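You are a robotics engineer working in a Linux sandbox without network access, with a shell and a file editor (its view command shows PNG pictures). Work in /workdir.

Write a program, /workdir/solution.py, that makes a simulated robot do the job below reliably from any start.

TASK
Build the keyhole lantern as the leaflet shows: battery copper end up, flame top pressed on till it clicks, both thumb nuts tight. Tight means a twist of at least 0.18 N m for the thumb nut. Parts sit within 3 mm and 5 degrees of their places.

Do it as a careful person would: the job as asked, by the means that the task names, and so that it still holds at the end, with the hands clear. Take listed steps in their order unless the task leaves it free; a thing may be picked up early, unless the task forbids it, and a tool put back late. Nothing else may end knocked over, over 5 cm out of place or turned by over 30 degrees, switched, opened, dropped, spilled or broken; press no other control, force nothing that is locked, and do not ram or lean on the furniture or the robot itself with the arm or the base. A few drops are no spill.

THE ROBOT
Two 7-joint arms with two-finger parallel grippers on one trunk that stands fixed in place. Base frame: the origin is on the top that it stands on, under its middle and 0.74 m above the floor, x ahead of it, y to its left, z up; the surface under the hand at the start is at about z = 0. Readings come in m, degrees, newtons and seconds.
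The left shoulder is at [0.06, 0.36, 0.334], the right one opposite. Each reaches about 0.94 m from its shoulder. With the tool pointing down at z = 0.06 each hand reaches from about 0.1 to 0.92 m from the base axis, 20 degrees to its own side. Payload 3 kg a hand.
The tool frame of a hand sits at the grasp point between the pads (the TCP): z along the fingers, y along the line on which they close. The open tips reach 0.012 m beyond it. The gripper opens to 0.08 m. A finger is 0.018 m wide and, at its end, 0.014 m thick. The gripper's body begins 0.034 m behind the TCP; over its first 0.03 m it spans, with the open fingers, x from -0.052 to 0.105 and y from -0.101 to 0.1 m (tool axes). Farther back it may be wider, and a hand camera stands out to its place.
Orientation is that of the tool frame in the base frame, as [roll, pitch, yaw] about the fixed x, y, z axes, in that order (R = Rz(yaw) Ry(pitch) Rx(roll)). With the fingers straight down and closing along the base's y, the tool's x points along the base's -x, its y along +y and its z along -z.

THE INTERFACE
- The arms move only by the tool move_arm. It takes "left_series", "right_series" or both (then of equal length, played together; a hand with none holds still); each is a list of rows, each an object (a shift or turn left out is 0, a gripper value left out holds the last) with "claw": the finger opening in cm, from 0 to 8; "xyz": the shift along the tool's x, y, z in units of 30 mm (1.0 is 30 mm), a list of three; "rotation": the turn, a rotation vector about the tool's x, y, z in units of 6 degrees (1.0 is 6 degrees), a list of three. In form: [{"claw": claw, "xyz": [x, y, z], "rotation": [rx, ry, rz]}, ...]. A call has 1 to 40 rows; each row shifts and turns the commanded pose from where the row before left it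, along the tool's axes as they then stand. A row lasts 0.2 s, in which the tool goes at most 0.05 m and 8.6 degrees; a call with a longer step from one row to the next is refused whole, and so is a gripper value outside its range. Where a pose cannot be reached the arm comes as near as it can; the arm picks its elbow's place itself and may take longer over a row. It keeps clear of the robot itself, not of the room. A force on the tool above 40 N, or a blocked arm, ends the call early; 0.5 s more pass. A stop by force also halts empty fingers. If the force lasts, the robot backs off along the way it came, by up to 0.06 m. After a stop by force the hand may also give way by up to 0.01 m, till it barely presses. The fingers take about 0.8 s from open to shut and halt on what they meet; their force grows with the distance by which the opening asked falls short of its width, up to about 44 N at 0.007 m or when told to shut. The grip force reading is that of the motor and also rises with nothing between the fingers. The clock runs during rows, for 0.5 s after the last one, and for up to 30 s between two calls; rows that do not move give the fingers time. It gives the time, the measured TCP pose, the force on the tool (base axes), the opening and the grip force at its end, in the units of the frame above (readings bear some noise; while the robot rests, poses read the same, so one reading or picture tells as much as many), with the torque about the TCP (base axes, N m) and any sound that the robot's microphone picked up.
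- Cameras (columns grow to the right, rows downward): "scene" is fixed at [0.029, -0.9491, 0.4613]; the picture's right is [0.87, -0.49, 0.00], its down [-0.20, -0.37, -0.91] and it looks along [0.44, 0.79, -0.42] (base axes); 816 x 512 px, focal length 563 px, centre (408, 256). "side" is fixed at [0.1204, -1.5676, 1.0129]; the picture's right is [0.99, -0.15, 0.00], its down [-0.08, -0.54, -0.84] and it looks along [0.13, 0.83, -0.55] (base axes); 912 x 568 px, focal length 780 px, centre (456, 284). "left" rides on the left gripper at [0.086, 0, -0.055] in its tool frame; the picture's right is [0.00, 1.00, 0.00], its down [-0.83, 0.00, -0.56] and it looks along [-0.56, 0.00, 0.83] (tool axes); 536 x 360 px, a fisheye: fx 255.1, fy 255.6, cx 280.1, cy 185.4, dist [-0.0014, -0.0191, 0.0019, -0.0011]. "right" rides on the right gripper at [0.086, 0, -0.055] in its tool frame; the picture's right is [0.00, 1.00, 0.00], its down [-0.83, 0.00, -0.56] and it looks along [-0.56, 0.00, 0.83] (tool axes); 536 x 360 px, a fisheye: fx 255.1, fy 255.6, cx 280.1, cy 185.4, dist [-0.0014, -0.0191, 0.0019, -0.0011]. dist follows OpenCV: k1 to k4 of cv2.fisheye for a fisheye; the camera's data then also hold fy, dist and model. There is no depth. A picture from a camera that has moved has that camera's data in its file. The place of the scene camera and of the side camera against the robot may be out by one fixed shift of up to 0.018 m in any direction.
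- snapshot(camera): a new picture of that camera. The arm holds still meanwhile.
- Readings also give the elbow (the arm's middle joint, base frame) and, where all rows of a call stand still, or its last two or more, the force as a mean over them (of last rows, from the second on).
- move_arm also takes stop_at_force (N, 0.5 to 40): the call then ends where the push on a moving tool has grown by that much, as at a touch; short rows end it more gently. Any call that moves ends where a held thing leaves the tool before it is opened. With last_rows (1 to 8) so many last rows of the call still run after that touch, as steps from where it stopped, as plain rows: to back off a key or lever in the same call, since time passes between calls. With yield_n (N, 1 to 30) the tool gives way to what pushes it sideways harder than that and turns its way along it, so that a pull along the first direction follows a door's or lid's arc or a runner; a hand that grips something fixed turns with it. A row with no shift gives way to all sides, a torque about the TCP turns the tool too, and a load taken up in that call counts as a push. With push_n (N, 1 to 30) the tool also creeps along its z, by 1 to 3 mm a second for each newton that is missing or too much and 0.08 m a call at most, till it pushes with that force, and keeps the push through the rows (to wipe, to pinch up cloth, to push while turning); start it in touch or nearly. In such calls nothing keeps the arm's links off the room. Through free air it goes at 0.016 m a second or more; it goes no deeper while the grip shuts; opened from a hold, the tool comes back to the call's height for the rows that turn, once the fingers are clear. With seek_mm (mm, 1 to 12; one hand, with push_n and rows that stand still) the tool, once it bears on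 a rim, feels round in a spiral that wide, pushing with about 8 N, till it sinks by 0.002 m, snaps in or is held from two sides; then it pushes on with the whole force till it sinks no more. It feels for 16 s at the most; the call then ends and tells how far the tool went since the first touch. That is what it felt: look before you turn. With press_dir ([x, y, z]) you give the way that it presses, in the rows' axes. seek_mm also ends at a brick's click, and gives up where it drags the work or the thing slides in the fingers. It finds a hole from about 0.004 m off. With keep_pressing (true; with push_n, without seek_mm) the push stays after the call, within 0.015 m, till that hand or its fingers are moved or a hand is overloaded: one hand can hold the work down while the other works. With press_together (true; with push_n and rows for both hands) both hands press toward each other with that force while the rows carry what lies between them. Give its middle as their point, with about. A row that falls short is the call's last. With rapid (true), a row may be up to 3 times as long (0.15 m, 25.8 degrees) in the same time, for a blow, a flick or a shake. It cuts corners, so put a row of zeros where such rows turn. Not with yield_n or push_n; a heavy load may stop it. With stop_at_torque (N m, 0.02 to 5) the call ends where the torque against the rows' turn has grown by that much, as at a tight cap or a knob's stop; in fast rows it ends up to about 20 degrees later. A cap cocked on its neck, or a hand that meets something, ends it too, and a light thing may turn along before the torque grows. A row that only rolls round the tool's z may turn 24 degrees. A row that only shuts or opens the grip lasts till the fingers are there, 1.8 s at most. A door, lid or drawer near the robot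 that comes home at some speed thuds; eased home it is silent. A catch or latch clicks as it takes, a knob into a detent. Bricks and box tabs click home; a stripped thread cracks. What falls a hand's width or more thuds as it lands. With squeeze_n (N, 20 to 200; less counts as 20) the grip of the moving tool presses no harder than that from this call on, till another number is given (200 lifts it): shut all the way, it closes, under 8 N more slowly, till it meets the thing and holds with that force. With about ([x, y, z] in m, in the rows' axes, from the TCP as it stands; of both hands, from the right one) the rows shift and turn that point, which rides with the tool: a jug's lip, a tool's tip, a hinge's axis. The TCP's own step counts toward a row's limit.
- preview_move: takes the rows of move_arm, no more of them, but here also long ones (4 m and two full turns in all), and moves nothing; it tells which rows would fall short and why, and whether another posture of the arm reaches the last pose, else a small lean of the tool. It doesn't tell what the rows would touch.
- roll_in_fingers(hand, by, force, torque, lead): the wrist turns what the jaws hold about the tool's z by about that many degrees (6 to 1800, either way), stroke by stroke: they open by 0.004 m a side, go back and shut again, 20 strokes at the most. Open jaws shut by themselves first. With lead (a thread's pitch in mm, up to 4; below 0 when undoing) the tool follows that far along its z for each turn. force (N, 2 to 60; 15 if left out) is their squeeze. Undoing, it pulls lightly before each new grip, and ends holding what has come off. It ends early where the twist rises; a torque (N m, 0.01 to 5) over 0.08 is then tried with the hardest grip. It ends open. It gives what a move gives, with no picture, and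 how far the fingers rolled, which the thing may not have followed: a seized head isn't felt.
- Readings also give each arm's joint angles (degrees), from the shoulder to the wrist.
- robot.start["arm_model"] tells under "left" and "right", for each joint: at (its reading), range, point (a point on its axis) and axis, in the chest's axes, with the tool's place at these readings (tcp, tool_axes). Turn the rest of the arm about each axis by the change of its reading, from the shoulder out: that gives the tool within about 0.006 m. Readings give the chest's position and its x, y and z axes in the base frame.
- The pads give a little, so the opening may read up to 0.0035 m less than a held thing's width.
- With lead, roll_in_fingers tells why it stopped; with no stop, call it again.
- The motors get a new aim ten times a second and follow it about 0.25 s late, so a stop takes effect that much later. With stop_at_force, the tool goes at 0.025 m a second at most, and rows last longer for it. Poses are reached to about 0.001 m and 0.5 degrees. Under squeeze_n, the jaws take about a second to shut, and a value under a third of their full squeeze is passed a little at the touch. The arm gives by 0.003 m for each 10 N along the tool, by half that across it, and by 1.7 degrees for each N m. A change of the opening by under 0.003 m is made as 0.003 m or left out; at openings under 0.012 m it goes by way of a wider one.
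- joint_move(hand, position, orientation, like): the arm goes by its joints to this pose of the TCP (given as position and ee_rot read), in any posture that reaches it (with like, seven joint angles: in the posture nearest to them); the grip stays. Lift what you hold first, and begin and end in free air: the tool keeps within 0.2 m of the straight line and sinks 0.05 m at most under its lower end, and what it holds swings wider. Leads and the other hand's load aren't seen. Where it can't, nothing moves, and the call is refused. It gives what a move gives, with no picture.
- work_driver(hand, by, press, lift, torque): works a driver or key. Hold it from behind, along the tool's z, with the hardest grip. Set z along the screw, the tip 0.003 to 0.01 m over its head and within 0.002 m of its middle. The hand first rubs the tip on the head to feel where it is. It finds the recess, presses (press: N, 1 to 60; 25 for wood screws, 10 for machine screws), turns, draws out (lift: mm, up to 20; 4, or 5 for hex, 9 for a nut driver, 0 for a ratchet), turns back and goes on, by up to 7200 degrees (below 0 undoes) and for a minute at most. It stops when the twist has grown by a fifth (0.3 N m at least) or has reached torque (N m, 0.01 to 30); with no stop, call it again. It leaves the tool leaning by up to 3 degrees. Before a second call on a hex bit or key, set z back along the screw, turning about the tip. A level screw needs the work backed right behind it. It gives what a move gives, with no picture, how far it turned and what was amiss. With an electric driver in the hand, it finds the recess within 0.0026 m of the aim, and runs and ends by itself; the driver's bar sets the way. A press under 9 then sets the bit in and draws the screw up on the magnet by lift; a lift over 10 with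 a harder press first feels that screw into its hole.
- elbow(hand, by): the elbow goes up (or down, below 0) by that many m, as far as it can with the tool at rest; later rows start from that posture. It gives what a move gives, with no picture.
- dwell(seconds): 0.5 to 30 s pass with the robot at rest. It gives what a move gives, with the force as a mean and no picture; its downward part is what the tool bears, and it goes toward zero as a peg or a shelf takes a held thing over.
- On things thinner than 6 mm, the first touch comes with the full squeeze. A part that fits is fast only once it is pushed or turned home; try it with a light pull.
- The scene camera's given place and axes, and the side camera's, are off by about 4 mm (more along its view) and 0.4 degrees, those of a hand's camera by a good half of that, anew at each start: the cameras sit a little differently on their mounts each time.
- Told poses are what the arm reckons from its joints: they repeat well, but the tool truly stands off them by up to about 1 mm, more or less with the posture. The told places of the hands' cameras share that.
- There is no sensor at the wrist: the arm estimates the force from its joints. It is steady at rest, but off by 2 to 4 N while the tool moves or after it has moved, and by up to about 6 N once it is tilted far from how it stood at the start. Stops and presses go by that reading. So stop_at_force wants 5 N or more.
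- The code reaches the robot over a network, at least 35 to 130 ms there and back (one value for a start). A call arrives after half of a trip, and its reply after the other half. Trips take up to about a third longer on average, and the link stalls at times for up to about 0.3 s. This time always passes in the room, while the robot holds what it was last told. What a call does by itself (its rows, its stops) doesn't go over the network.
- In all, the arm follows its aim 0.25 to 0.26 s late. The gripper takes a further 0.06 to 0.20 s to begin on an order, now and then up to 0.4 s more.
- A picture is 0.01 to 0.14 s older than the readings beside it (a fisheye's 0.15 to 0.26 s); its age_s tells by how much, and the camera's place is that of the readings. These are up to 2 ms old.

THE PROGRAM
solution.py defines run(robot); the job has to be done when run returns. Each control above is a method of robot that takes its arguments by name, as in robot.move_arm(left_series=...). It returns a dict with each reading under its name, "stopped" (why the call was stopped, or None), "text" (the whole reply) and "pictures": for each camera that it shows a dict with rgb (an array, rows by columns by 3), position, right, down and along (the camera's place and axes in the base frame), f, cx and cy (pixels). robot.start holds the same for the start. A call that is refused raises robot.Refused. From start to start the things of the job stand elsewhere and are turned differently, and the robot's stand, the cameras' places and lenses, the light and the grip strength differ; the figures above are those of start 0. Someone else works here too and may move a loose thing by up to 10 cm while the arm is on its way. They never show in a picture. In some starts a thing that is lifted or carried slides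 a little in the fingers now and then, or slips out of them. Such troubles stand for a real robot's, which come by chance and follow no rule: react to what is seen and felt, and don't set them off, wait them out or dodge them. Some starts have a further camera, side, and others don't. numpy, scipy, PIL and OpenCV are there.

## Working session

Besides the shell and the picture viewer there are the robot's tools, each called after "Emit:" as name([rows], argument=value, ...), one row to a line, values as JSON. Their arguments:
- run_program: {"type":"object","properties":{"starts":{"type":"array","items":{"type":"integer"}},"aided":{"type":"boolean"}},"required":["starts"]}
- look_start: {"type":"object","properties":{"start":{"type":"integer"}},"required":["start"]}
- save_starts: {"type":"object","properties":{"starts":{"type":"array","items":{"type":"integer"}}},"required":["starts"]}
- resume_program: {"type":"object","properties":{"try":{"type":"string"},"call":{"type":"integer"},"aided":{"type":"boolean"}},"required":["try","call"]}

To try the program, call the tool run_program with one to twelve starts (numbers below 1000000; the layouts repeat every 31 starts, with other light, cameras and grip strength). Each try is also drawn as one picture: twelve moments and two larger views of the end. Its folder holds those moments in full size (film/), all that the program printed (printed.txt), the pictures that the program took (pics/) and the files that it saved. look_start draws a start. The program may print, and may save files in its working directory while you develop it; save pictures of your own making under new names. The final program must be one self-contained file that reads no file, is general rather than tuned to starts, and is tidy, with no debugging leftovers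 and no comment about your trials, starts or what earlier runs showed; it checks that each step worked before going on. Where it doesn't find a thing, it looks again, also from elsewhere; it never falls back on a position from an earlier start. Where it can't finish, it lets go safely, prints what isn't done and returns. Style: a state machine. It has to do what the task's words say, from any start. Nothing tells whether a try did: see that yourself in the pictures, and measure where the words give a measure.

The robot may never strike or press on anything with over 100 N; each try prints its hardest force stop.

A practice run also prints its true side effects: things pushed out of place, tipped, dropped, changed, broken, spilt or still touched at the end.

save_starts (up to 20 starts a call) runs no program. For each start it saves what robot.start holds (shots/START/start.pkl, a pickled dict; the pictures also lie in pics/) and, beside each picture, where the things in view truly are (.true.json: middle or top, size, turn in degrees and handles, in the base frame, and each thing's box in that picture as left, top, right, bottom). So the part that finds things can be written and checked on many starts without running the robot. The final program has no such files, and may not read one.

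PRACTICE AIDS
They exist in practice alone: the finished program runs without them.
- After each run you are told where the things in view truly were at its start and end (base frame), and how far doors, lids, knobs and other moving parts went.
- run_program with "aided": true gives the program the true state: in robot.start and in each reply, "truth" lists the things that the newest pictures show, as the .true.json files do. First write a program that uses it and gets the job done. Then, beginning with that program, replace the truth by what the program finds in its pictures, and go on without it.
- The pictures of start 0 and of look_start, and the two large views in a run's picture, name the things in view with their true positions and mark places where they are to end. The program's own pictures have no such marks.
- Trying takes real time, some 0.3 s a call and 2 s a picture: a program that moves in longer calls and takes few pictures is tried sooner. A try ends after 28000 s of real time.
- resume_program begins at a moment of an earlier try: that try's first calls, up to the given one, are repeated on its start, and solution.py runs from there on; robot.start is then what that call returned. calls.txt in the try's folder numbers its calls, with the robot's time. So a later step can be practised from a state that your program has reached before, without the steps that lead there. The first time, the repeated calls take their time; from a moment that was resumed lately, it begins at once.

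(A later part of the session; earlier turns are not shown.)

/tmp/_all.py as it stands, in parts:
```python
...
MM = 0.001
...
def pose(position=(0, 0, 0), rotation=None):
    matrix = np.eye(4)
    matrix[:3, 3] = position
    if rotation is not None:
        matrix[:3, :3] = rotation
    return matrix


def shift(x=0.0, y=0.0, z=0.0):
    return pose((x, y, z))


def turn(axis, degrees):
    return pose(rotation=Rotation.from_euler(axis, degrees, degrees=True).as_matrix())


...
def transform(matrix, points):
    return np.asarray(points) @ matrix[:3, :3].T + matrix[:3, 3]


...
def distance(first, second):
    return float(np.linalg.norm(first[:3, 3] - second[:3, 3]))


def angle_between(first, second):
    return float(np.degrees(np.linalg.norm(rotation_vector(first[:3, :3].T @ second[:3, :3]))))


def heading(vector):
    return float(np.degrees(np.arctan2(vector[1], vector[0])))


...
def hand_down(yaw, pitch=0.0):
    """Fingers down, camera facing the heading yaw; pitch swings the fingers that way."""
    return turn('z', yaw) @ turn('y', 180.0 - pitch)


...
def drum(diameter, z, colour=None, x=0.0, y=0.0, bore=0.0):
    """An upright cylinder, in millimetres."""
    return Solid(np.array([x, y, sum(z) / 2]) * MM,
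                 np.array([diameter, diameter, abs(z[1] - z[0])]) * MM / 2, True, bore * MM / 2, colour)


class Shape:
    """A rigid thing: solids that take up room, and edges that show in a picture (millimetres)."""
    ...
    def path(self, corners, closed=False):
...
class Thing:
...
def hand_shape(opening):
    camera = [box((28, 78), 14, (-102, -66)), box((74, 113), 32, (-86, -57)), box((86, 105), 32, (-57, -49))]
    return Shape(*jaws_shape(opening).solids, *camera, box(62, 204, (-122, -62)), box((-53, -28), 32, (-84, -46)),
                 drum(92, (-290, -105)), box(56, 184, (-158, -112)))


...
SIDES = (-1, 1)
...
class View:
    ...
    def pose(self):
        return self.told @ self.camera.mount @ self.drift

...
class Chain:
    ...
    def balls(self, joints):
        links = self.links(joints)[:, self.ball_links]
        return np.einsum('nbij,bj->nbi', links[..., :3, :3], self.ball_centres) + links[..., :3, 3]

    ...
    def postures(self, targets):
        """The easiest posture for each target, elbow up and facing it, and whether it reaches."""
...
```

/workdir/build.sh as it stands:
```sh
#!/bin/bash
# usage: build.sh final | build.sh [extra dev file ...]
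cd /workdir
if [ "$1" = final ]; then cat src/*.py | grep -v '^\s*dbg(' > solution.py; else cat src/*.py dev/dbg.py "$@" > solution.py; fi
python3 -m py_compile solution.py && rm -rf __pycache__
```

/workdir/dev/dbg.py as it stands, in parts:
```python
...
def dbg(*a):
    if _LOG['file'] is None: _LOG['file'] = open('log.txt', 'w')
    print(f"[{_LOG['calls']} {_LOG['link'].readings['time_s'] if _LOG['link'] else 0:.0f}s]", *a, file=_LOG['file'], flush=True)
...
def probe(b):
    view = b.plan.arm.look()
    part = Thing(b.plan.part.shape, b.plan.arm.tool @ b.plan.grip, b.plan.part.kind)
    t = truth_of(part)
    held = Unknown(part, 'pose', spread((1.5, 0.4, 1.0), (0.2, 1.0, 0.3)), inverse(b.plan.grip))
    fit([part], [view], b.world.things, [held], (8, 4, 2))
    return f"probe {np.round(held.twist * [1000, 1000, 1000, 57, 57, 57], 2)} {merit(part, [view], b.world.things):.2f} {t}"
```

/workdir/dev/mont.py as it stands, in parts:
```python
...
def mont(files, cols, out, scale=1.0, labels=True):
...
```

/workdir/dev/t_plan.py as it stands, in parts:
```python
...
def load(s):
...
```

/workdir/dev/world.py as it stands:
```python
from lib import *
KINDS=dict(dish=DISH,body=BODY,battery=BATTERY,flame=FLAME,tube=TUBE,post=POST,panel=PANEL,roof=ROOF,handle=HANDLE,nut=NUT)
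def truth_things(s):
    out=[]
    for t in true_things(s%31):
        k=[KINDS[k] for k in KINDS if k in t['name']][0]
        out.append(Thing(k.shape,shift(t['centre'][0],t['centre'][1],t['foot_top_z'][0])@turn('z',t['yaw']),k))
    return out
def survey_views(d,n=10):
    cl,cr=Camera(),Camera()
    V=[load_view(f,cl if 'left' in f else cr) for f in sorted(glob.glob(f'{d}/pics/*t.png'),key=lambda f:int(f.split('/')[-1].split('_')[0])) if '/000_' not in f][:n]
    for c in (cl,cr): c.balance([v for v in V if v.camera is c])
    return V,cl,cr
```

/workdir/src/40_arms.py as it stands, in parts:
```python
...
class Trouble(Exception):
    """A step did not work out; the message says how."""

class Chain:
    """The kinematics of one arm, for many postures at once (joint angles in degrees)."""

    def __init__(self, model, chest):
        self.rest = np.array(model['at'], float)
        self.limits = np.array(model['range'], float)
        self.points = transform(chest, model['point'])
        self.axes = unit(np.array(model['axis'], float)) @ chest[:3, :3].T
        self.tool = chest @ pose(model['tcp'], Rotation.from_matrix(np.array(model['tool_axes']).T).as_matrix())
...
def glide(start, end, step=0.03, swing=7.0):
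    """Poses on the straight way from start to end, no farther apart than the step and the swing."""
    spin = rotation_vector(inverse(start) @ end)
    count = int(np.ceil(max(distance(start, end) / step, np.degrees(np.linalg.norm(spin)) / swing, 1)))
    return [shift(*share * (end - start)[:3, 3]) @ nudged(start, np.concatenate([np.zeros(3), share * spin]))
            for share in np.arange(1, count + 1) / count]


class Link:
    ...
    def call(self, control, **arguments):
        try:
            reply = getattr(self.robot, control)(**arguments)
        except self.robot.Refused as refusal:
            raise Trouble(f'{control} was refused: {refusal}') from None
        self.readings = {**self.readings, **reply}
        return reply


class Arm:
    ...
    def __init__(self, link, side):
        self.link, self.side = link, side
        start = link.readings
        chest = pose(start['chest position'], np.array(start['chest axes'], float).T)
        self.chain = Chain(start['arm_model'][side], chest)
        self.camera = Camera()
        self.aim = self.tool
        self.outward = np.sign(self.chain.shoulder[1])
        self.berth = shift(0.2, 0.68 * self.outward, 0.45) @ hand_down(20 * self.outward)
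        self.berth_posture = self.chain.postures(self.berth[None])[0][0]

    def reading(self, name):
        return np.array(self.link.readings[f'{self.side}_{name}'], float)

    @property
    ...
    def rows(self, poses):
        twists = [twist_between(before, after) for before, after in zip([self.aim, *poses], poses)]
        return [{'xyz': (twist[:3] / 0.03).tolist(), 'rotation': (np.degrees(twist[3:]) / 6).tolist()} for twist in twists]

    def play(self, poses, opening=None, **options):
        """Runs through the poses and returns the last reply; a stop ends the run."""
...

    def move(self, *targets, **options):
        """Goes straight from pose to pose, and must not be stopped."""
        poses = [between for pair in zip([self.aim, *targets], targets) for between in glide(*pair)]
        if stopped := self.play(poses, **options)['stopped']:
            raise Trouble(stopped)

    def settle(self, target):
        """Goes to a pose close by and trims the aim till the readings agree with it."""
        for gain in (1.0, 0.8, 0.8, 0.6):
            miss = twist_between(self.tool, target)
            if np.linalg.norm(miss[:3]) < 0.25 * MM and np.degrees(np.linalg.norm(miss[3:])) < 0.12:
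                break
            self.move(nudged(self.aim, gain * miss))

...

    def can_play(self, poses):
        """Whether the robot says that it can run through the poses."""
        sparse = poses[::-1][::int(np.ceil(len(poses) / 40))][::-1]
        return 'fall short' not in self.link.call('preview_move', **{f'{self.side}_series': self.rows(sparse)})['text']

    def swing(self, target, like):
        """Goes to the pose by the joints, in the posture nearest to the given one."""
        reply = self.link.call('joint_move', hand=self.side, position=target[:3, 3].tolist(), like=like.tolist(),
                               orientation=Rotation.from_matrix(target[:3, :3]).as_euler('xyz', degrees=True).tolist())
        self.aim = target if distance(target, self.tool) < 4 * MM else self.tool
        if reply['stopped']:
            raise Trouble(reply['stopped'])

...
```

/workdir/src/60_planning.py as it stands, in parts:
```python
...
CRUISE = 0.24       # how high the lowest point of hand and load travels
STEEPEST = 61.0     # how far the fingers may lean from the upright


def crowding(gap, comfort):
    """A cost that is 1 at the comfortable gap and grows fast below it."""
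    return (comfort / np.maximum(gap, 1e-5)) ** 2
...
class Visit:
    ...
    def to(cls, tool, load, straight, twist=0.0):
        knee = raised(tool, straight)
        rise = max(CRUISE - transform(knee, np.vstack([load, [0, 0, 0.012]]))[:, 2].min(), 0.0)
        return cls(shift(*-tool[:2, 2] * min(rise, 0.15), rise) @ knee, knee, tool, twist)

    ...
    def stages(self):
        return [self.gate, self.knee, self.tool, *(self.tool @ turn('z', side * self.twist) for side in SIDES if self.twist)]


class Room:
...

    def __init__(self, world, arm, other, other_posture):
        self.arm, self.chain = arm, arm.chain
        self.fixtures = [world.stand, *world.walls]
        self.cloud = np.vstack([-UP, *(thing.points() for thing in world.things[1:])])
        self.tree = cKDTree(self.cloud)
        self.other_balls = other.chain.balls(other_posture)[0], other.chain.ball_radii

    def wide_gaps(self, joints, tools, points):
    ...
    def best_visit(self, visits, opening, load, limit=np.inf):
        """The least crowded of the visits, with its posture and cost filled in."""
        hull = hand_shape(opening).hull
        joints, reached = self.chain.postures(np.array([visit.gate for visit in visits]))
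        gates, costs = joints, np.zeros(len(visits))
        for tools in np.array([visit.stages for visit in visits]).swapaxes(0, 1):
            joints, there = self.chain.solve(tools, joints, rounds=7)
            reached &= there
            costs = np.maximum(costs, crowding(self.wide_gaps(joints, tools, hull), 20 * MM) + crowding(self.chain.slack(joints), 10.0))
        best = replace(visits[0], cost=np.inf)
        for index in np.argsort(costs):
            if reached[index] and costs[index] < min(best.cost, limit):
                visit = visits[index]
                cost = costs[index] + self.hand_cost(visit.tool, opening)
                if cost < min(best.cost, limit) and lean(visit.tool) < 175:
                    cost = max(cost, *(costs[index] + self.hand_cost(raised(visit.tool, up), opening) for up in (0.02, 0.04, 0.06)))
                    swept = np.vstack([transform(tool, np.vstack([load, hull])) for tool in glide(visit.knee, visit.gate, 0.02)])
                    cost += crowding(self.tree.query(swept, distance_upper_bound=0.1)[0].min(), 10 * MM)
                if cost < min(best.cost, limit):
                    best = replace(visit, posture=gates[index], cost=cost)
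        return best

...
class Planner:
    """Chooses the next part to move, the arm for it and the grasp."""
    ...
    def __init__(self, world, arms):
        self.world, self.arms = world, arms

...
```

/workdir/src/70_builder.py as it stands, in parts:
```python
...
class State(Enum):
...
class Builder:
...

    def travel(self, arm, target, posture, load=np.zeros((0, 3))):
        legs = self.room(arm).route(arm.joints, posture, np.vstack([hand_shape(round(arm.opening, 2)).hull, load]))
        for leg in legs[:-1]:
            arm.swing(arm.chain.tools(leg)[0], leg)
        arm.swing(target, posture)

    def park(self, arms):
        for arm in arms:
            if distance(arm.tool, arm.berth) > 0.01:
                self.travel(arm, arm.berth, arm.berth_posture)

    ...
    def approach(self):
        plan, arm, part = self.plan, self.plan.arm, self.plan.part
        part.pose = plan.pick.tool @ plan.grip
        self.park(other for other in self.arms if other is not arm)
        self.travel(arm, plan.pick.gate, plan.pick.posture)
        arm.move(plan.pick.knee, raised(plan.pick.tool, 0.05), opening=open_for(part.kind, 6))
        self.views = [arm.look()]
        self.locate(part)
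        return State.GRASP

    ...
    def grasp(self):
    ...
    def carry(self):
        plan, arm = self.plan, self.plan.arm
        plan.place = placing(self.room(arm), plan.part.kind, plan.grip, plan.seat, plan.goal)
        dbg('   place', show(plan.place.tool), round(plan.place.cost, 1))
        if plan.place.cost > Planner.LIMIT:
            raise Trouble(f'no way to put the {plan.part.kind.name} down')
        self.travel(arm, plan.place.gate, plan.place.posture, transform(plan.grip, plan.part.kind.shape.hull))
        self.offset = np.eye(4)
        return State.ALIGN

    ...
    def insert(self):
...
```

```bash
cd /workdir && cut -d']' -f2- runs/010_start3/log.txt
```

```text
 (0.3, 0, 0.02) (0.0, 0, 0.02) 0 0 -> [0.133 0.    0.02 ]   meet the robot's body 0.009 0.0
 (0.3, 0, 0.02) (0.0, 0, 0.02) -90 0 -> [0.125 0.    0.02 ]   meet the robot's body 0.01 0.0
 (0.3, 0, 0.02) (0.0, 0, 0.02) 180 0 -> [0.077 0.    0.02 ]   meet the robot's body 0.01 0.0
 (0.3, 0, 0.1) (0.0, 0, 0.1) 0 0 -> [0.105 0.    0.1  ]   meet the robot's body 0.008 0.0
 (0.3, 0, 0.1) (0.0, 0, 0.1) -90 0 -> [0.105 0.    0.1  ]   meet the robot's body 0.005 0.0
 (0.3, 0, 0.1) (0.0, 0, 0.1) 180 0 -> [0.06 0.   0.1 ]   meet the robot's body 0.003 0.0
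 (0.3, 0, 0.2) (0.0, 0, 0.2) 0 0 -> [0.081 0.    0.2  ]   meet the robot's body 0.01 0.0
 (0.3, 0, 0.2) (0.0, 0, 0.2) -90 0 -> [0.081 0.    0.2  ]   meet the robot's body 0.007 0.0
 (0.3, 0, 0.2) (0.0, 0, 0.2) 180 0 -> [0.034 0.    0.2  ]   meet the robot's body 0.006 0.0
 (0.3, 0, 0.3) (0.0, 0, 0.3) 0 0 -> [0.065 0.    0.3  ]   meet the robot's body 0.003 0.0
 (0.3, 0, 0.3) (0.0, 0, 0.3) -90 0 -> [0.055 0.    0.3  ]   meet the robot's body 0.01 0.0
 (0.3, 0, 0.3) (0.0, 0, 0.3) 180 0 -> [0.009 0.    0.3  ]   meet the robot's body 0.01 0.0
 (0.3, 0, 0.4) (0.0, 0, 0.4) 0 0 -> [0.041 0.    0.4  ]   meet the robot's body 0.005 0.0
 (0.3, 0, 0.4) (0.0, 0, 0.4) -90 0 -> [0.032 0.    0.4  ]   meet the robot's body 0.01 0.0
 (0.3, 0, 0.4) (0.0, 0, 0.4) 180 0 every row is in reach
 (0.3, -0.1, 0.02) (0.0, -0.1, 0.02) 0 0 -> [ 0.077 -0.1    0.02 ]   meet the robot's body 0.006 0.0
 (0.3, -0.1, 0.02) (0.0, -0.1, 0.02) -90 0 -> [ 0.043 -0.1    0.02 ]   meet the robot's body 0.005 0.0
 (0.3, -0.18, 0.02) (0.0, -0.18, 0.02) 0 0 -> [ 0.141 -0.18   0.02 ]   meet the robot's body 0.003 0.0
 (0.3, -0.18, 0.02) (0.0, -0.18, 0.02) -90 0 -> [ 0.   -0.18  0.02]   meet the robot's body 0.008 0.0
 (0.3, -0.26, 0.02) (0.0, -0.26, 0.02) 0 0 -> [ 0.221 -0.26   0.02 ]   meet the robot's body 0.006 0.0
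 (0.3, -0.26, 0.02) (0.0, -0.26, 0.02) -90 0 -> [ 0.221 -0.26   0.02 ]   meet the robot's body 0.003 0.0
 (0.3, -0.36, 0.02) (0.0, -0.36, 0.02) 0 0 -> [ 0.282 -0.36   0.02 ]  uld meet the other arm 0.009 0.0
 (0.3, -0.36, 0.02) (0.0, -0.36, 0.02) -90 0 -> [ 0.264 -0.36   0.02 ]   meet the robot's body 0.006 0.0
 (0.3, -0.1, 0.15) (0.0, -0.1, 0.15) 0 0 -> [ 0.067 -0.1    0.15 ]   meet the robot's body 0.008 0.0
 (0.3, -0.1, 0.15) (0.0, -0.1, 0.15) -90 0 -> [ 0.058 -0.1    0.15 ]   meet the robot's body 0.006 0.0
 (0.3, -0.18, 0.15) (0.0, -0.18, 0.15) 0 0 -> [ 0.009 -0.18   0.15 ]   meet the robot's body 0.008 0.0
 (0.3, -0.18, 0.15) (0.0, -0.18, 0.15) -90 0 every row is in reach
 (0.3, -0.26, 0.15) (0.0, -0.26, 0.15) 0 0 -> [ 0.221 -0.26   0.15 ]  uld meet the other arm 0.01 0.0
 (0.3, -0.26, 0.15) (0.0, -0.26, 0.15) -90 0 -> [ 0.221 -0.26   0.15 ]  uld meet the other arm 0.01 0.0
 (0.3, -0.36, 0.15) (0.0, -0.36, 0.15) 0 0 -> [ 0.3  -0.36  0.15] PRE uld meet the other arm 0.047 5.0
 (0.3, -0.36, 0.15) (0.0, -0.36, 0.15) -90 0 -> [ 0.3  -0.36  0.15] PRE uld meet the other arm 0.037 2.0
 (0.3, -0.1, 0.3) (0.0, -0.1, 0.3) 0 0 -> [ 0.  -0.1  0.3]   meet the robot's body 0.008 0.0
 (0.3, -0.1, 0.3) (0.0, -0.1, 0.3) -90 0 -> [ 0.  -0.1  0.3]   meet the robot's body 0.007 0.0
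 (0.3, -0.18, 0.3) (0.0, -0.18, 0.3) 0 0 -> [ 0.2  -0.18  0.3 ]  uld meet the other arm 0.008 0.0
 (0.3, -0.18, 0.3) (0.0, -0.18, 0.3) -90 0 -> [ 0.125 -0.18   0.3  ]  uld meet the other arm 0.003 0.0
 (0.3, -0.26, 0.3) (0.0, -0.26, 0.3) 0 0 -> [ 0.283 -0.26   0.3  ]  uld meet the other arm 0.01 0.0
 (0.3, -0.26, 0.3) (0.0, -0.26, 0.3) -90 0 -> [ 0.283 -0.26   0.3  ]  uld meet the other arm 0.006 0.0
 (0.3, -0.36, 0.3) (0.0, -0.36, 0.3) 0 0 -> [ 0.3  -0.36  0.3 ] PRE uld meet the other arm 0.065 7.0
 (0.3, -0.36, 0.3) (0.0, -0.36, 0.3) -90 0 -> [ 0.291 -0.36   0.3  ]  uld meet the other arm 0.005 0.0
```

```bash
cd /workdir && cat > /tmp/d.py <<'E'
import sys; sys.path.insert(0,'dev')
from t_plan import *
W,arms=load(3); a,b=arms
D=json.load(open('runs/010_start3/probe.json'))
pole=Thing(Shape(drum(44,(60,1000))),shift(0.015)@turn('y',-13))
ob=b.chain.balls(b.berth_posture)[0]
hull=hand_shape(0.067).hull
for T,why,short,pre in D:
    if pre: continue
    T=np.array(T); T[0,3]+=short
    (q,),(ok,)=a.chain.postures(T[None]); B=a.chain.balls(q)[0]; L=a.chain.ball_links; m=(L>=3)&(L<7); r=a.chain.ball_radii[m]; B=B[m]; H=transform(T,hull)
    f=lambda g:(round(1000*g(H).min()),round(1000*(g(B)-r).min()))
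    print(T[:3,3].round(3),round(heading(-T[:3,0])),why[-9:],'pole',f(pole.gap),'foot',f(Thing(Shape(drum(140,(0,80),x=60,y=-360),drum(122,(80,300),x=60,y=-360)),np.eye(4)).gap),'other',f(lambda P:(np.linalg.norm(P[:,None]-ob,axis=2)-b.chain.ball_radii).min(1)))
E
python3 /tmp/d.py | awk 'NR%2==1 || NR>14'
```

```text
[0.142 0.    0.02 ] 0 ot's body pole (13, 97) foot (193, 258) other (228, 202)
[0.087 0.    0.02 ] 180 ot's body pole (15, 49) foot (188, 250) other (217, 185)
[0.11 0.   0.1 ] -90 ot's body pole (8, 88) foot (248, 253) other (185, 213)
[0.091 0.    0.2  ] 0 ot's body pole (5, 94) foot (197, 269) other (131, 158)
[0.04 0.   0.2 ] 180 ot's body pole (11, 44) foot (197, 268) other (113, 146)
[0.065 0.    0.3  ] -90 ot's body pole (9, 91) foot (250, 314) other (105, 105)
[0.046 0.    0.4  ] 0 ot's body pole (6, 94) foot (238, 379) other (44, 92)
[ 0.083 -0.1    0.02 ] 0 ot's body pole (33, 38) foot (88, 150) other (133, 143)
[ 0.048 -0.1    0.02 ] -90 ot's body pole (10, 10) foot (137, 149) other (130, 136)
[ 0.144 -0.18   0.02 ] 0 ot's body pole (116, 107) foot (24, 88) other (53, 79)
[ 0.008 -0.18   0.02 ] -90 ot's body pole (45, 30) foot (62, 76) other (68, 98)
[ 0.227 -0.26   0.02 ] 0 ot's body pole (229, 110) foot (30, 83) other (29, 59)
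[ 0.224 -0.26   0.02 ] -90 ot's body pole (232, 109) foot (23, 81) other (26, 57)
[ 0.291 -0.36   0.02 ] 0 other arm pole (344, 101) foot (49, 106) other (70, 75)
[ 0.27 -0.36  0.02] -90 ot's body pole (332, 94) foot (38, 88) other (50, 61)
[ 0.075 -0.1    0.15 ] 0 ot's body pole (54, 60) foot (97, 157) other (70, 95)
[ 0.064 -0.1    0.15 ] -90 ot's body pole (47, 52) foot (146, 157) other (67, 93)
[ 0.017 -0.18   0.15 ] 0 ot's body pole (58, 52) foot (18, 87) other (-12, 26)
[ 0.231 -0.26   0.15 ] 0 other arm pole (255, 138) foot (41, 98) other (29, 25)
[ 0.231 -0.26   0.15 ] -90 other arm pole (256, 138) foot (36, 98) other (-4, 25)
[ 0.008 -0.1    0.3  ] 0 ot's body pole (22, 42) foot (105, 241) other (-7, 2)
[ 0.007 -0.1    0.3  ] -90 ot's body pole (33, 41) foot (156, 241) other (-7, 2)
[ 0.208 -0.18   0.3  ] 0 other arm pole (206, 203) foot (92, 219) other (22, 90)
[ 0.128 -0.18   0.3  ] -90 other arm pole (153, 157) foot (89, 195) other (-2, 25)
[ 0.293 -0.26   0.3  ] 0 other arm pole (321, 170) foot (103, 233) other (27, 130)
[ 0.289 -0.26   0.3  ] -90 other arm pole (316, 170) foot (93, 230) other (24, 127)
[ 0.296 -0.36   0.3  ] -90 other arm pole (395, 125) foot (82, 210) other (15, 116)
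```

```bash
cd /workdir && python3 - <<'E'
p='src/60_planning.py'; s=open(p).read()
s=s.replace('''STEEPEST = 61.0     # how far the fingers may lean from the upright
''','''STEEPEST = 61.0     # how far the fingers may lean from the upright
SHY = 22.0          # how many millimetres the arms keep from the robot of their own accord
TRUNK = (Thing(Shape(drum(22 + 2 * SHY, (60, 1000))), shift(0.015) @ turn('y', -13)),
         Thing(Shape(*(drum(132 + 2 * SHY, (0, 300), x=60, y=side * 360) for side in SIDES)), np.eye(4)))
''')
s=s.replace("self.fixtures = [world.stand, *world.walls]","self.fixtures = [world.stand, *TRUNK, *world.walls]")
s=s.replace("[0], other.chain.ball_radii\n","[0], other.chain.ball_radii + SHY * MM\n")
s=s.replace('''    def __init__(self, world, arm, other, other_posture):
        self.arm, self.chain = arm, arm.chain
''','''    def __init__(self, world, arm, other, other_posture):
        self.arm, self.chain = arm, arm.chain
''')
s=s.replace('''        best = replace(visits[0], cost=np.inf)
''','''        reached &= [not self.arm.is_barred(visit.tool) for visit in visits]
        best = replace(visits[0], cost=np.inf)
''')
open(p,'w').write(s)
p='src/40_arms.py'; s=open(p).read()
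s=s.replace("shift(0.2, 0.68 * self.outward, 0.45) @ hand_down(20 * self.outward)","shift(0.15, 0.78 * self.outward, 0.38) @ hand_down(30 * self.outward)")
s=s.replace('''[0][0]

    def reading''','''[0][0]
        self.barred = []

    def is_barred(self, tool):
        """Whether the pose is much like one that the arm has failed to get to."""
        return any(distance(tool, other) < 0.02 and angle_between(tool, other) < 14 for other in self.barred)

    def reading''')
open(p,'w').write(s)
p='src/70_builder.py'; s=open(p).read()
s=s.replace('''        self.travel(arm, plan.pick.gate, plan.pick.posture)
        arm.move(plan.pick.knee,''','''        if not self.arrive(arm, plan.pick):
            return State.CHOOSE
        arm.move(plan.pick.knee,''')
s=s.replace('''        self.travel(arm, plan.place.gate, plan.place.posture, transform(plan.grip, plan.part.kind.shape.hull))
''','''        if not self.arrive(arm, plan.place, transform(plan.grip, plan.part.kind.shape.hull)):
            return State.CARRY
''')
s=s.replace('''    def park(self, arms):''','''    def arrive(self, arm, visit, load=NO_LOAD):
        """Goes to the visit's gate, and tells whether the arm can go on from there."""
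        try:
            self.travel(arm, visit.gate, visit.posture, load)
            if arm.can_play(visit.stages[1:]):
                return True
        except Refusal as refusal:
            dbg('   refused', refusal)
        dbg('   barred')
        arm.barred.append(visit.tool)
        return False

    def park(self, arms):''').replace("load=np.zeros((0, 3))","load=NO_LOAD").replace("BRINK = ","NO_LOAD = np.zeros((0, 3))\nBRINK = ")
open(p,'w').write(s)
p='src/40_arms.py'; s=open(p).read()
s=s.replace('''class Chain:''','''class Refusal(Trouble):
    """The robot would not make a move, and has not stirred."""


class Chain:''').replace("raise Trouble(f'{control} was refused","raise Refusal(f'{control} was refused")
a=s.index('    def move(self, *targets'); b=s.index('    def settle(')
s=s[:a]+'''    def way(self, targets):
        return [between for pair in zip([self.aim, *targets], targets) for between in glide(*pair)]

    def move(self, *targets, **options):
        """Goes straight from pose to pose, and must not be stopped."""
        if stopped := self.play(self.way(targets), **options)['stopped']:
            raise Trouble(stopped)

'''+s[b:]
a=s.index('    def can_play('); b=s.index('    def swing(')
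s=s[:a]+'''    def can_play(self, targets):
        """Whether the robot says that it can go straight from pose to pose."""
        poses = self.way(targets)
        sparse = poses[::-1][::int(np.ceil(len(poses) / 40))][::-1]
        return 'fall short' not in self.link.call('preview_move', **{f'{self.side}_series': self.rows(sparse)})['text']

'''+s[b:]
open(p,'w').write(s)
E
./build.sh
```

```text
(no output)
```

Emit:
run_program(starts=[3], aided=true)

```text
start 3: the program ran to its end; ended at 521 s after 415 calls; force stops 0; side effects: ln post2 is still touched; picture: runs/011_start3/film.png
truly, at the start (base frame, m): grooved post middle [0.502, 0.475, 0.084], turned -109.0 degrees; lantern panel middle [0.434, 0.351, 0.072], turned -109.0 degrees; grooved post middle [0.577, 0.449, 0.084], turned -109.0 degrees; lantern panel middle [0.474, 0.338, 0.072], turned -109.0 degrees; grooved post middle [0.482, 0.418, 0.084], turned -109.0 degrees; lantern panel middle [0.513, 0.324, 0.072], turned -109.0 degrees; grooved post middle [0.557, 0.392, 0.084], turned -109.0 degrees; lantern panel middle [0.553, 0.31, 0.072], turned -109.0 degrees; candle dish middle [0.198, -0.032, 0.008], turned -20.0 degrees; candle body middle [0.082, -0.153, 0.021], turned -150.0 degrees; battery middle [0.245, -0.214, 0.025], turned -159.0 degrees; amber tube middle [0.123, -0.245, 0.049], turned 26.0 degrees; lantern roof middle [0.377, -0.102, 0.015], turned -114.0 degrees; lantern handle middle [0.252, 0.179, 0.027], turned 76.0 degrees; flame top middle [0.472, 0.042, 0.02], turned 64.0 degrees; thumb nut middle [0.164, 0.094, 0.009], turned -153.0 degrees
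truly, at the end (base frame, m): grooved post middle [0.502, 0.475, 0.084], turned -109.0 degrees; lantern panel middle [0.434, 0.351, 0.072], turned -109.0 degrees; grooved post middle [0.577, 0.449, 0.084], turned -109.0 degrees; lantern panel middle [0.474, 0.338, 0.072], turned -109.0 degrees; grooved post middle [0.374, 0.08, 0.094], turned 77.0 degrees; lantern panel middle [0.513, 0.324, 0.072], turned -109.0 degrees; grooved post middle [0.557, 0.392, 0.084], turned -109.0 degrees; lantern panel middle [0.553, 0.31, 0.072], turned -109.0 degrees; candle dish middle [0.341, 0.135, 0.026], turned 162.0 degrees; candle body middle [0.341, 0.135, 0.043], turned 33.0 degrees; amber tube middle [0.341, 0.135, 0.077], turned -3.0 degrees; lantern roof middle [0.377, -0.102, 0.015], turned -114.0 degrees; lantern handle middle [0.52, -0.381, 0.027], turned 0.0 degrees; flame top middle [0.341, 0.135, 0.084], turned 20.0 degrees; thumb nut middle [0.164, 0.094, 0.009], turned -153.0 degrees; thumb nut middle [0.276, -0.358, 0.009], turned -101.0 degrees
insert: the post 1 does not go in
```

```bash
cd /workdir && cut -c1-230 runs/011_start3/log.txt | grep -v 'search\|rack (\|route\|^\[[0-9]* [0-9]*s\] [A-Z]* \|stock' | sed -n '14,200p' | sed 's/  */ /g; s/yaw [-0-9.]* tilt/tilt/'
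```

```text
[142 213s] plan candle body right (439.9,-360.1,36.0) yaw 150.0 lean 179.7 0.8
[186 260s] plan battery left (244.6,-214.3,52.0) yaw 45.0 lean 180.0 2.7
[236 321s] plan clear spot right (251.2,178.9,52.1) yaw -103.8 lean 180.0 0.9
[285 378s] plan flame top left (472.2,42.1,15.6) yaw 165.0 lean 180.0 1.2
[333 433s] plan amber tube left (122.9,-244.6,93.0) yaw 90.0 lean 150.0 8.0
[376 481s] plan post 1 left (481.7,418.7,152.8) yaw 160.3 lean 180.0 0.5
```

```bash
cd /workdir && cat > dev/log.sh <<'E'
#!/bin/bash
# log.sh run [from-line-regex]
cut -c1-230 /workdir/runs/$1/log.txt | grep -v 'search\|rack (\|route\|\] [A-Z][A-Z]* \|stock\|lookouts\|fixtures' | sed 's/  */ /g; s/\[ /[/g; s/ \]/]/g; s/-0\.\([] ]\)/0\1/g; s/\([0-9]\)\.\([] ]\)/\1\2/g'
E
chmod +x dev/log.sh; grep -c . runs/011_start3/log.txt; grep -v 'search\|rack (\|route\|stock\|lookouts\|fixtures' runs/011_start3/log.txt | grep -v '\] [A-Z][A-Z]* ' | cut -c1-230 | sed -n '14,200p' | sed 's/  */ /g; s/\[ /[/g; s/ \]/]/g; s/-0\.\([] ]\)/0\1/g; s/\([0-9]\)\.\([] ]\)/\1\2/g'
```

```text
276
[87 135s] drift [-0.23 -0.67 -0.98] [0.02 0.01 0] []
[87 135s] checked [-0.07 -0.28 -0.48 -0.05 -0.09 0] 0.57 TRUE-est [0.3 0.1 1.1] yaw 130.5 tilt 0 z [0.018, 0.033]
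[88 137s] plan candle body left (82.2,-152.6,37.6) yaw -60.0 lean 165.0 4.1
[89 137s] refused joint_move was refused: it found no way there; nothing moved
[89 137s] barred
[89 137s] plan candle body left (82.2,-152.6,37.6) yaw -45.0 lean 165.0 4.1
[90 137s] refused joint_move was refused: it found no way there; nothing moved
[90 137s] barred
[90 137s] plan candle body left (82.2,-152.6,37.6) yaw -30.0 lean 165.0 4.9
[91 137s] refused joint_move was refused: it found no way there; nothing moved
[91 137s] barred
[91 137s] plan candle body left (82.2,-152.6,37.6) yaw -75.0 lean 165.0 5.0
[92 137s] refused joint_move was refused: it found no way there; nothing moved
[92 137s] barred
[92 137s] plan candle body left (82.2,-152.6,37.6) yaw 150.0 lean 165.0 5.1
[93 137s] refused joint_move was refused: it found no way there; nothing moved
[93 137s] barred
[93 137s] plan candle body left (82.2,-152.6,37.6) yaw -15.0 lean 165.0 6.6
[94 137s] refused joint_move was refused: it found no way there; nothing moved
[94 137s] barred
[94 137s] plan candle body left (82.2,-152.6,37.6) yaw 165.0 lean 165.0 6.7
[95 137s] refused joint_move was refused: it found no way there; nothing moved
[95 137s] barred
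[95 137s] plan clear spot right (82.2,-152.6,38.5) yaw -135.0 lean 150.0 9.8
[103 174s] located [0.13 0.37 0.15 0 0 0] 0.85 TRUE-est [-0.1 -0.8 0.2] yaw -195.0 tilt 0 z [0.0, 0.042]
[110 181s] located [-0.04 0.22 -0.01 0 -0.01 0] 0.74 TRUE-est [0.1 -0.9 0.2] yaw -195.0 tilt 0 z [0.0, 0.042]
[115 186s] width 0.0348 21.7 [0.6 1.2 1.3]
[117 187s] gripped [0.1 -0.35 -0.24 0.15 -0.21 -0.09] probe [0.04 0.96 -0.09 -0.05 -0.15 -0.07] 0.75 TRUE-est [-0.6 -0.1 0.2] yaw -194.8 tilt 0 z [0.0, 0.042]
[118 190s] place (440.0,-360.0,38.6) yaw -90.0 lean 149.8 0.1
[123 196s] held [-0.33 0.87 -0.46 -0.04 -0.18 -0.06] 0.72 TRUE-est [0.8 0.1 0.7] yaw -194.9 tilt 0 z [0.022, 0.065]
[130 201s] held [0.07 0.03 0.19 0.01 0.01 0.01] 0.75 TRUE-est [0.8 0.2 -0.2] yaw -195.2 tilt 1 z [0.003, 0.046]
[134 204s] aligned [0.06 0.1 0.3 -0.19 -0.17 0.04]
[137 206s] inserted False -0.2 [-0.2 -0.7 5.6] [0.14 0.1 0.35 -0.19 -0.17 0.04] probe [0.03 0.12 -0.34 -0.01 -0.05 -0.01] 0.75 TRUE-est [1.1 0.2 0.2] yaw -194.9 tilt 0 z [0.0, 0.042]
[141 210s] checked [0.06 0.09 -0.01 0.03 -0.27 0] 0.84 TRUE-est [1.1 0 0] yaw -195.0 tilt 0 z [0.0, 0.042]
[142 213s] plan candle body right (439.9,-360.1,36.0) yaw 150.0 lean 179.7 0.8
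[147 221s] located [0.85 0.54 -0.03 0 0 0.01] 0.7 TRUE-est [0.1 0 0] yaw -75.0 tilt 0 z [0.0, 0.042]
[154 228s] located [0.03 0.17 0.02 0 0 0.02] 0.6 TRUE-est [0 -0.1 0] yaw -75.0 tilt 0 z [0.0, 0.042]
[159 233s] width 0.0348 22.4 [0 0 1.1]
[161 234s] gripped [0.44 0.06 0.2 -0.11 -0.34 0.07] probe [-1.71 0.47 0.6 -0.03 -0.43 0] 0.49 TRUE-est [1 -0.1 0] yaw -75.1 tilt 0 z [0.0, 0.042]
[162 236s] place (340.6,135.3,58.1) yaw -73.5 lean 179.7 0.4
[167 242s] held [-1.94 0.62 0.47 -0.03 -0.62 0] 0.55 TRUE-est [1.1 -0.8 0.6] yaw -75.2 tilt 0 z [0.049, 0.091]
[167 242s] drift [0.62 0.19 -0.48] [0.02 0.01 -0.04] [array([0.2, 0 , 0 , 0 , 0 , 0])]
[174 248s] held [-0.79 -0.14 0.01 0.03 -0.14 0] 0.56 TRUE-est [0.6 -1 0.4] yaw -75.2 tilt 0 z [0.031, 0.073]
[174 248s] drift [0.62 -0.03 -0.79] [0.02 0.01 -0.03] [array([0., -0., -0., 0., 0., 0])]
[178 251s] aligned [-0.19 0.07 -0.1 0.01 0.01 -0.17]
[181 254s] inserted False 0.6 [-1.2 2 4.9] [-0.34 -0.09 -0.61 0.01 0.11 -0.17] probe [0.91 0.19 0.14 0.02 0.48 0] 0.51 TRUE-est [0.7 -1.2 0.6] yaw -74.7 tilt 1 z [0.024, 0.066]
[185 257s] drift [0.26 0.23 -0.56] [0.06 0.01 -0.06] []
[185 257s] checked [-0.6 0.22 -0.14 -0.02 -0.16 0] 0.68 TRUE-est [0.1 -0.2 0.3] yaw -73.5 tilt 0 z [0.022, 0.064]
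[186 260s] plan battery left (244.6,-214.3,52.0) yaw 45.0 lean 180.0 2.7
[197 283s] located [0.35 0.45 -0.22 0 0 0] 0.82 TRUE-est [0.3 0.9 0] yaw -24.0 tilt 0 z [0.0, 0.051]
[204 290s] located [0.01 0.16 0.24 -0.01 0 0] 0.65 TRUE-est [0.2 1 -0.2] yaw -24.0 tilt 0 z [0.0, 0.051]
[209 294s] width 0.0133 22.2 [1.2 0.6 -0.1]
[211 295s] gripped [0.49 -0.03 0.06 0.3 0 -0.1] probe [-0.45 -0.03 -0.29 0.06 -0.14 0] 0.51 TRUE-est [0.1 1.2 -0.2] yaw -23.9 tilt 1 z [0.0, 0.051]
[212 298s] place (341.1,133.6,77.9) yaw 106.5 lean 180.0 2.2
[217 303s] held [-0.21 0.04 -0.32 0.05 -0.22 0] 0.32 TRUE-est [-0.6 1.1 0.4] yaw -23.4 tilt 1 z [0.086, 0.137]
[217 303s] drift [-0.46 0.66 -0.39] [0 0 -0.01] [array([0 , 0.6, -0.1, -0.1, 0 , 0])]
[224 308s] held [0.24 0.24 -0.07 0.02 0.07 0] 0.33 TRUE-est [-0.5 0.9 0.1] yaw -23.4 tilt 1 z [0.067, 0.118]
[224 308s] drift [-0.61 0.72 -0.51] [-0.01 0.01 -0.01] [array([0 , 0.1, 0 , 0 , 0 , 0])]
[228 312s] aligned [0.2 -0.12 0.34 -0.04 -0.16 0.04]
[229 315s] stopped: stopped in row 11 (left hand): the force on the tool changed by as much as was asked; the commanded pose now l
[231 316s] inserted True -0.4 [0 0.9 1.4] [-0.32 0.56 0.44 -0.14 -0.26 -0.06] probe [-0.22 0.37 -0.18 -0.01 -0.06 0] 0.41 TRUE-est [-0.4 0.2 -0.1] yaw -23.5 tilt 0 z [0.026, 0.077]
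[235 319s] drift [-0.56 0.78 -0.46] [0.04 0.02 -0.02] []
[235 319s] checked [-0.41 -0.06 -0.38 0.06 -0.07 0] 0.76 TRUE-est [0.3 -0.3 0.3] yaw -23.5 tilt 0 z [0.026, 0.077]
[236 321s] plan clear spot right (251.2,178.9,52.1) yaw -103.8 lean 180.0 0.9
[245 338s] located [0.08 -0.27 -0.51 0 0 -0.14] 0.89 TRUE-est [0.5 0.1 0.9] yaw -0.1 tilt 0 z [0.0, 0.054]
[252 345s] located [0 0.06 -0.52 0 0.01 0.02] 0.8 TRUE-est [0.6 0.1 1.4] yaw -0.1 tilt 0 z [0.0, 0.054]
[257 350s] width 0.0215 22.1 [-0.8 1.8 -0.9]
[259 351s] gripped [0.51 -0.25 -0.21 -0.1 -0.2 0.09] probe [-0.15 0.81 -0.07 0.07 0.24 -0.15] 0.67 TRUE-est [-0.2 -0.1 1.5] yaw -0.2 tilt 1 z [0.0, 0.054]
[260 353s] place (520.5,-380.0,51.8) yaw 180.0 lean 179.8 0.2
[266 362s] held [-0.08 0.58 -0.17 0.04 0.29 -0.14] 0.67 TRUE-est [0 -0.6 1.5] yaw -0.2 tilt 1 z [0.023, 0.078]
[273 367s] held [-0.43 0.26 0 0.08 0.11 -0.05] 0.73 TRUE-est [-0.3 -0.8 1.2] yaw -0.3 tilt 1 z [0.004, 0.059]
[277 371s] aligned [-0.2 -0.16 0.02 -0.08 -0.1 0]
[280 373s] inserted False -0.9 [-0.1 0.8 3.4] [-0.4 -0.16 0.92 -0.08 0 0] probe [0.03 -0.15 0.3 0.07 0.34 -0.02] 0.77 TRUE-est [-0.4 -1 1.4] yaw -0.0 tilt 0 z [0.0, 0.054]
[284 376s] checked [-0.02 -0.68 -0.74 0.02 0.16 -0.16] 0.87 TRUE-est [-0.1 -0.3 1.2] yaw 0.2 tilt 0 z [0.0, 0.054]
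[285 378s] plan flame top left (472.2,42.1,15.6) yaw 165.0 lean 180.0 1.2
[293 392s] located [-0.04 0.45 -0.75 0 0 0] 0.72 TRUE-est [-0.3 -0.5 2.2] yaw 79.0 tilt 0 z [0.0, 0.04]
[300 399s] located [0.36 0.07 -0.55 0 0 0] 0.65 TRUE-est [-0.7 -0.5 2.7] yaw 79.0 tilt 0 z [0.0, 0.04]
[301 400s] said: move_arm the left forearm leant on something, up to 12 N
[302 400s] said: move_arm the left forearm leant on something, up to 15 N
[303 401s] said: move_arm the left forearm leant on something, up to 20 N
[304 402s] said: move_arm the left forearm leant on something, up to 20 N
[305 404s] said: move_arm the left forearm leant on something, up to 19 N
[305 404s] width 0.0354 22.0 [1 0.3 -0.1]
[306 405s] said: dwell the left forearm leant on something, up to 11 N
[307 405s] gripped [-0.78 -1.03 -0.81 -0.1 -0.4 0.31] probe [-0.97 0.4 0.24 0 -0.27 0] 0.42 TRUE-est [0.1 0.4 2.8] yaw 78.7 tilt 0 z [0.0, 0.04]
[308 407s] said: move_arm the left forearm leant on something, up to 11 N
[308 407s] place (340.5,135.6,79.1) yaw 121.5 lean 179.6 0.6
[313 412s] held [-0.86 0.4 -0.01 0.01 -0.09 0] 0.36 TRUE-est [-0.3 0.5 3.1] yaw 78.8 tilt 0 z [0.1, 0.14]
[313 412s] drift [-0.37 -0.54 -0.41] [0.02 -0.01 -0.02] [array([-0.1, 0.5, -0.1, -0.1, 0 , 0])]
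[320 418s] held [-0.43 0.21 0.01 0.01 -0.18 0] 0.41 TRUE-est [-0.7 1.2 3.3] yaw 78.8 tilt 0 z [0.082, 0.122]
[320 418s] drift [-0.49 -0.35 -0.69] [0.01 -0.01 -0.01] [array([0 , 0.1, 0 , 0 , 0 , 0])]
[324 421s] aligned [-0.21 -0.1 0.05 0.02 -0.26 0.24]
[327 425s] inserted False -1.6 [1.7 -0.1 0.3] [-0.48 -0.26 1.55 0.02 -0.26 0.24] probe [0.54 0.07 -0.02 0.01 -0.16 0] 0.55 TRUE-est [-1.2 1.4 3] yaw 78.8 tilt 0 z [0.065, 0.105]
[328 427s] said: move_arm heard: snap
[328 427s] pressed -4.1 [0.5 1.6 28.6] {'stopped': None, 'time_s': 427.4, 'chest position': [-0.0002, 0.0001, 0.3341], 'chest axes': [[1.0, 0.0, 0.0003], [0.0, 1.0, 0.0001], [-0.0003, -0.0001, 1.0]], 'heard': 'snap'}
[332 431s] drift [-0.74 -0.6 -0.78] [0.04 0.02 0.04] []
[332 431s] checked [-0.12 0.2 -1.16 -0.06 -0.11 0] 0.57 TRUE-est [0.1 0.1 2.3] yaw 78.5 tilt 0 z [0.064, 0.104]
[333 433s] plan amber tube left (122.9,-244.6,93.0) yaw 90.0 lean 150.0 8.0
[338 440s] located [0.14 0.75 0.11 -0.01 0.01 -0.01] 0.77 TRUE-est [-0.7 -0.2 -0.2] yaw 116.0 tilt 0 z [0.0, 0.098]
[345 447s] located [-0.19 0 0.15 -0.01 0 -0.01] 0.74 TRUE-est [-0.7 -0.4 -0.3] yaw 116.0 tilt 0 z [0.0, 0.098]
[349 451s] width 0.051 22.4 [0.1 2.2 -0.2]
[351 452s] gripped [-0.16 0.13 -0.06 0.03 0.1 -0.01] probe [-0.29 0.47 -0.25 -0.02 -0.32 0.02] 0.74 TRUE-est [0.4 -0.4 -0.3] yaw 116.0 tilt 0 z [0.0, 0.098]
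[352 455s] place (341.0,135.0,119.6) yaw 61.5 lean 149.9 3.8
[357 461s] held [-0.07 0.54 0.02 0.02 -0.56 -0.03] 0.76 TRUE-est [-0.9 1.1 -0.5] yaw 115.5 tilt 0 z [0.118, 0.216]
[357 461s] drift [-0.03 0.66 0.16] [0 0.08 0.07] [array([0 , 0.2, 0 , 0 , 0 , 0])]
[364 469s] held [0.09 0.28 -0.34 0.04 -0.11 -0.05] 0.67 TRUE-est [-1 1.1 -0.3] yaw 115.5 tilt 1 z [0.035, 0.134]
[364 469s] drift [0.1 0.48 -1.01] [0 0.02 0.04] [array([0.3, 0.1, 0 , 0 , 0 , 0])]
[368 472s] aligned [0.46 -0.11 0.61 0.1 -0.16 -0.27]
[371 475s] inserted False 0.9 [0.9 2.2 5.6] [-0.79 0.27 -0.64 -0.05 -0.26 -0.19] probe [0.11 0.18 0.07 0.06 0.18 -0.07] 0.66 TRUE-est [-1 -0.1 -0.8] yaw 115.4 tilt 0 z [0.028, 0.126]
[375 479s] drift [0.12 0.52 -0.73] [-0.01 0.02 0.04] []
[375 479s] checked [0.39 0.26 0.78 -0.07 0.1 0] 0.8 TRUE-est [-0.2 0.4 0.4] yaw 115.5 tilt 0 z [0.028, 0.126]
[376 481s] plan post 1 left (481.7,418.7,152.8) yaw 160.3 lean 180.0 0.5
[381 488s] located [-0.17 0.29 -0.13 0 -0.01 0.75] 0.35 TRUE-est [-0.1 -0.8 0.3] yaw -0.0 tilt 0 z [0.012, 0.156]
[388 494s] located [-0.19 0.67 -0.06 0 0 -0.56] 0.46 TRUE-est [-0.8 -0.7 0.3] yaw 0.5 tilt 0 z [0.012, 0.156]
[393 499s] width 0.0237 22.4 [1.3 0.9 1.1]
[395 500s] gripped [0.06 -0.19 0.05 -0.3 0.1 0.21] probe [-0.59 0.77 0.02 0.04 0.61 0.02] 0.46 TRUE-est [-0.7 0.4 0.3] yaw 0.2 tilt 0 z [0.012, 0.156]
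[396 502s] place (375.3,78.5,147.9) yaw -13.5 lean 179.9 0.1
[401 509s] held [-0.61 0.7 0.13 0.02 0.55 0.03] 0.59 TRUE-est [0.9 1.1 0.7] yaw -0.3 tilt 0 z [0.044, 0.188]
[401 509s] drift [1.19 0.3 -0.38] [0.01 0.05 0.07] []
[408 515s] held [0.03 0.16 -0.26 0 0.33 0.02] 0.58 TRUE-est [0.5 0.9 -0.1] yaw -0.4 tilt 1 z [0.025, 0.17]
[408 515s] drift [1.14 0.24 -0.61] [0 0.06 0.08] []
[412 518s] aligned [-0.07 0.01 0.48 -0.08 -0.21 -0.46]
[413 520s] stopped: stopped in row 5 (left hand): the force on the tool changed by as much as was asked; the commanded pose now li
[415 521s] inserted True 13.9 [0.9 0.7 0.7] [0.24 0.19 -13.93 -0.08 -0.11 -0.36] probe [0.06 0.05 0.33 0.07 -0.15 -0.01] 0.59 TRUE-est [0.3 1.5 0.6] yaw 0.2 tilt 1 z [0.022, 0.166]
```

```bash
cd /workdir && ls runs/011_start3/pics | grep png | tr '\n' ' '; ls runs/011_start3/film; python3 - <<'E'
import cv2,glob,sys
sys.path.insert(0,'dev'); from mont import mont
fs=sorted(glob.glob('runs/011_start3/pics/*t.png'))
mont([fs[-6],fs[-4],fs[-2],fs[-1]],2,'view/a.png',1.5)
E
```

```text
000_left.png 000_right.png 000_scene.png 000_side.png 008_left.png 012_left.png 018_left.png 022_left.png 025_left.png 032_right.png 035_right.png 041_right.png 045_right.png 048_right.png 060_left.png 068_left.png 076_left.png 083_left.png 091_left.png 099_left.png 103_left.png 123_right.png 130_right.png 138_right.png 145_right.png 152_right.png 160_right.png 164_right.png 171_right.png 178_right.png 186_right.png 192_right.png 200_right.png 207_right.png 212_right.png 225_left.png 233_left.png 240_left.png 247_left.png 254_left.png 262_left.png 266_left.png 277_right.png 284_right.png 291_right.png 299_right.png 306_right.png 314_right.png 318_right.png 328_left.png 335_left.png 342_left.png 348_left.png 356_left.png 363_left.png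 368_left.png 375_left.png 382_left.png 388_left.png 395_left.png 402_left.png 409_left.png 413_left.png 420_left.png 427_left.png 434_left.png 440_left.png 448_left.png 455_left.png 00_0s.png
01_23s.png
02_41s.png
03_97s.png
04_123s.png
05_163s.png
06_195s.png
07_243s.png
08_300s.png
09_372s.png
10_437s.png
11_521s.png
```

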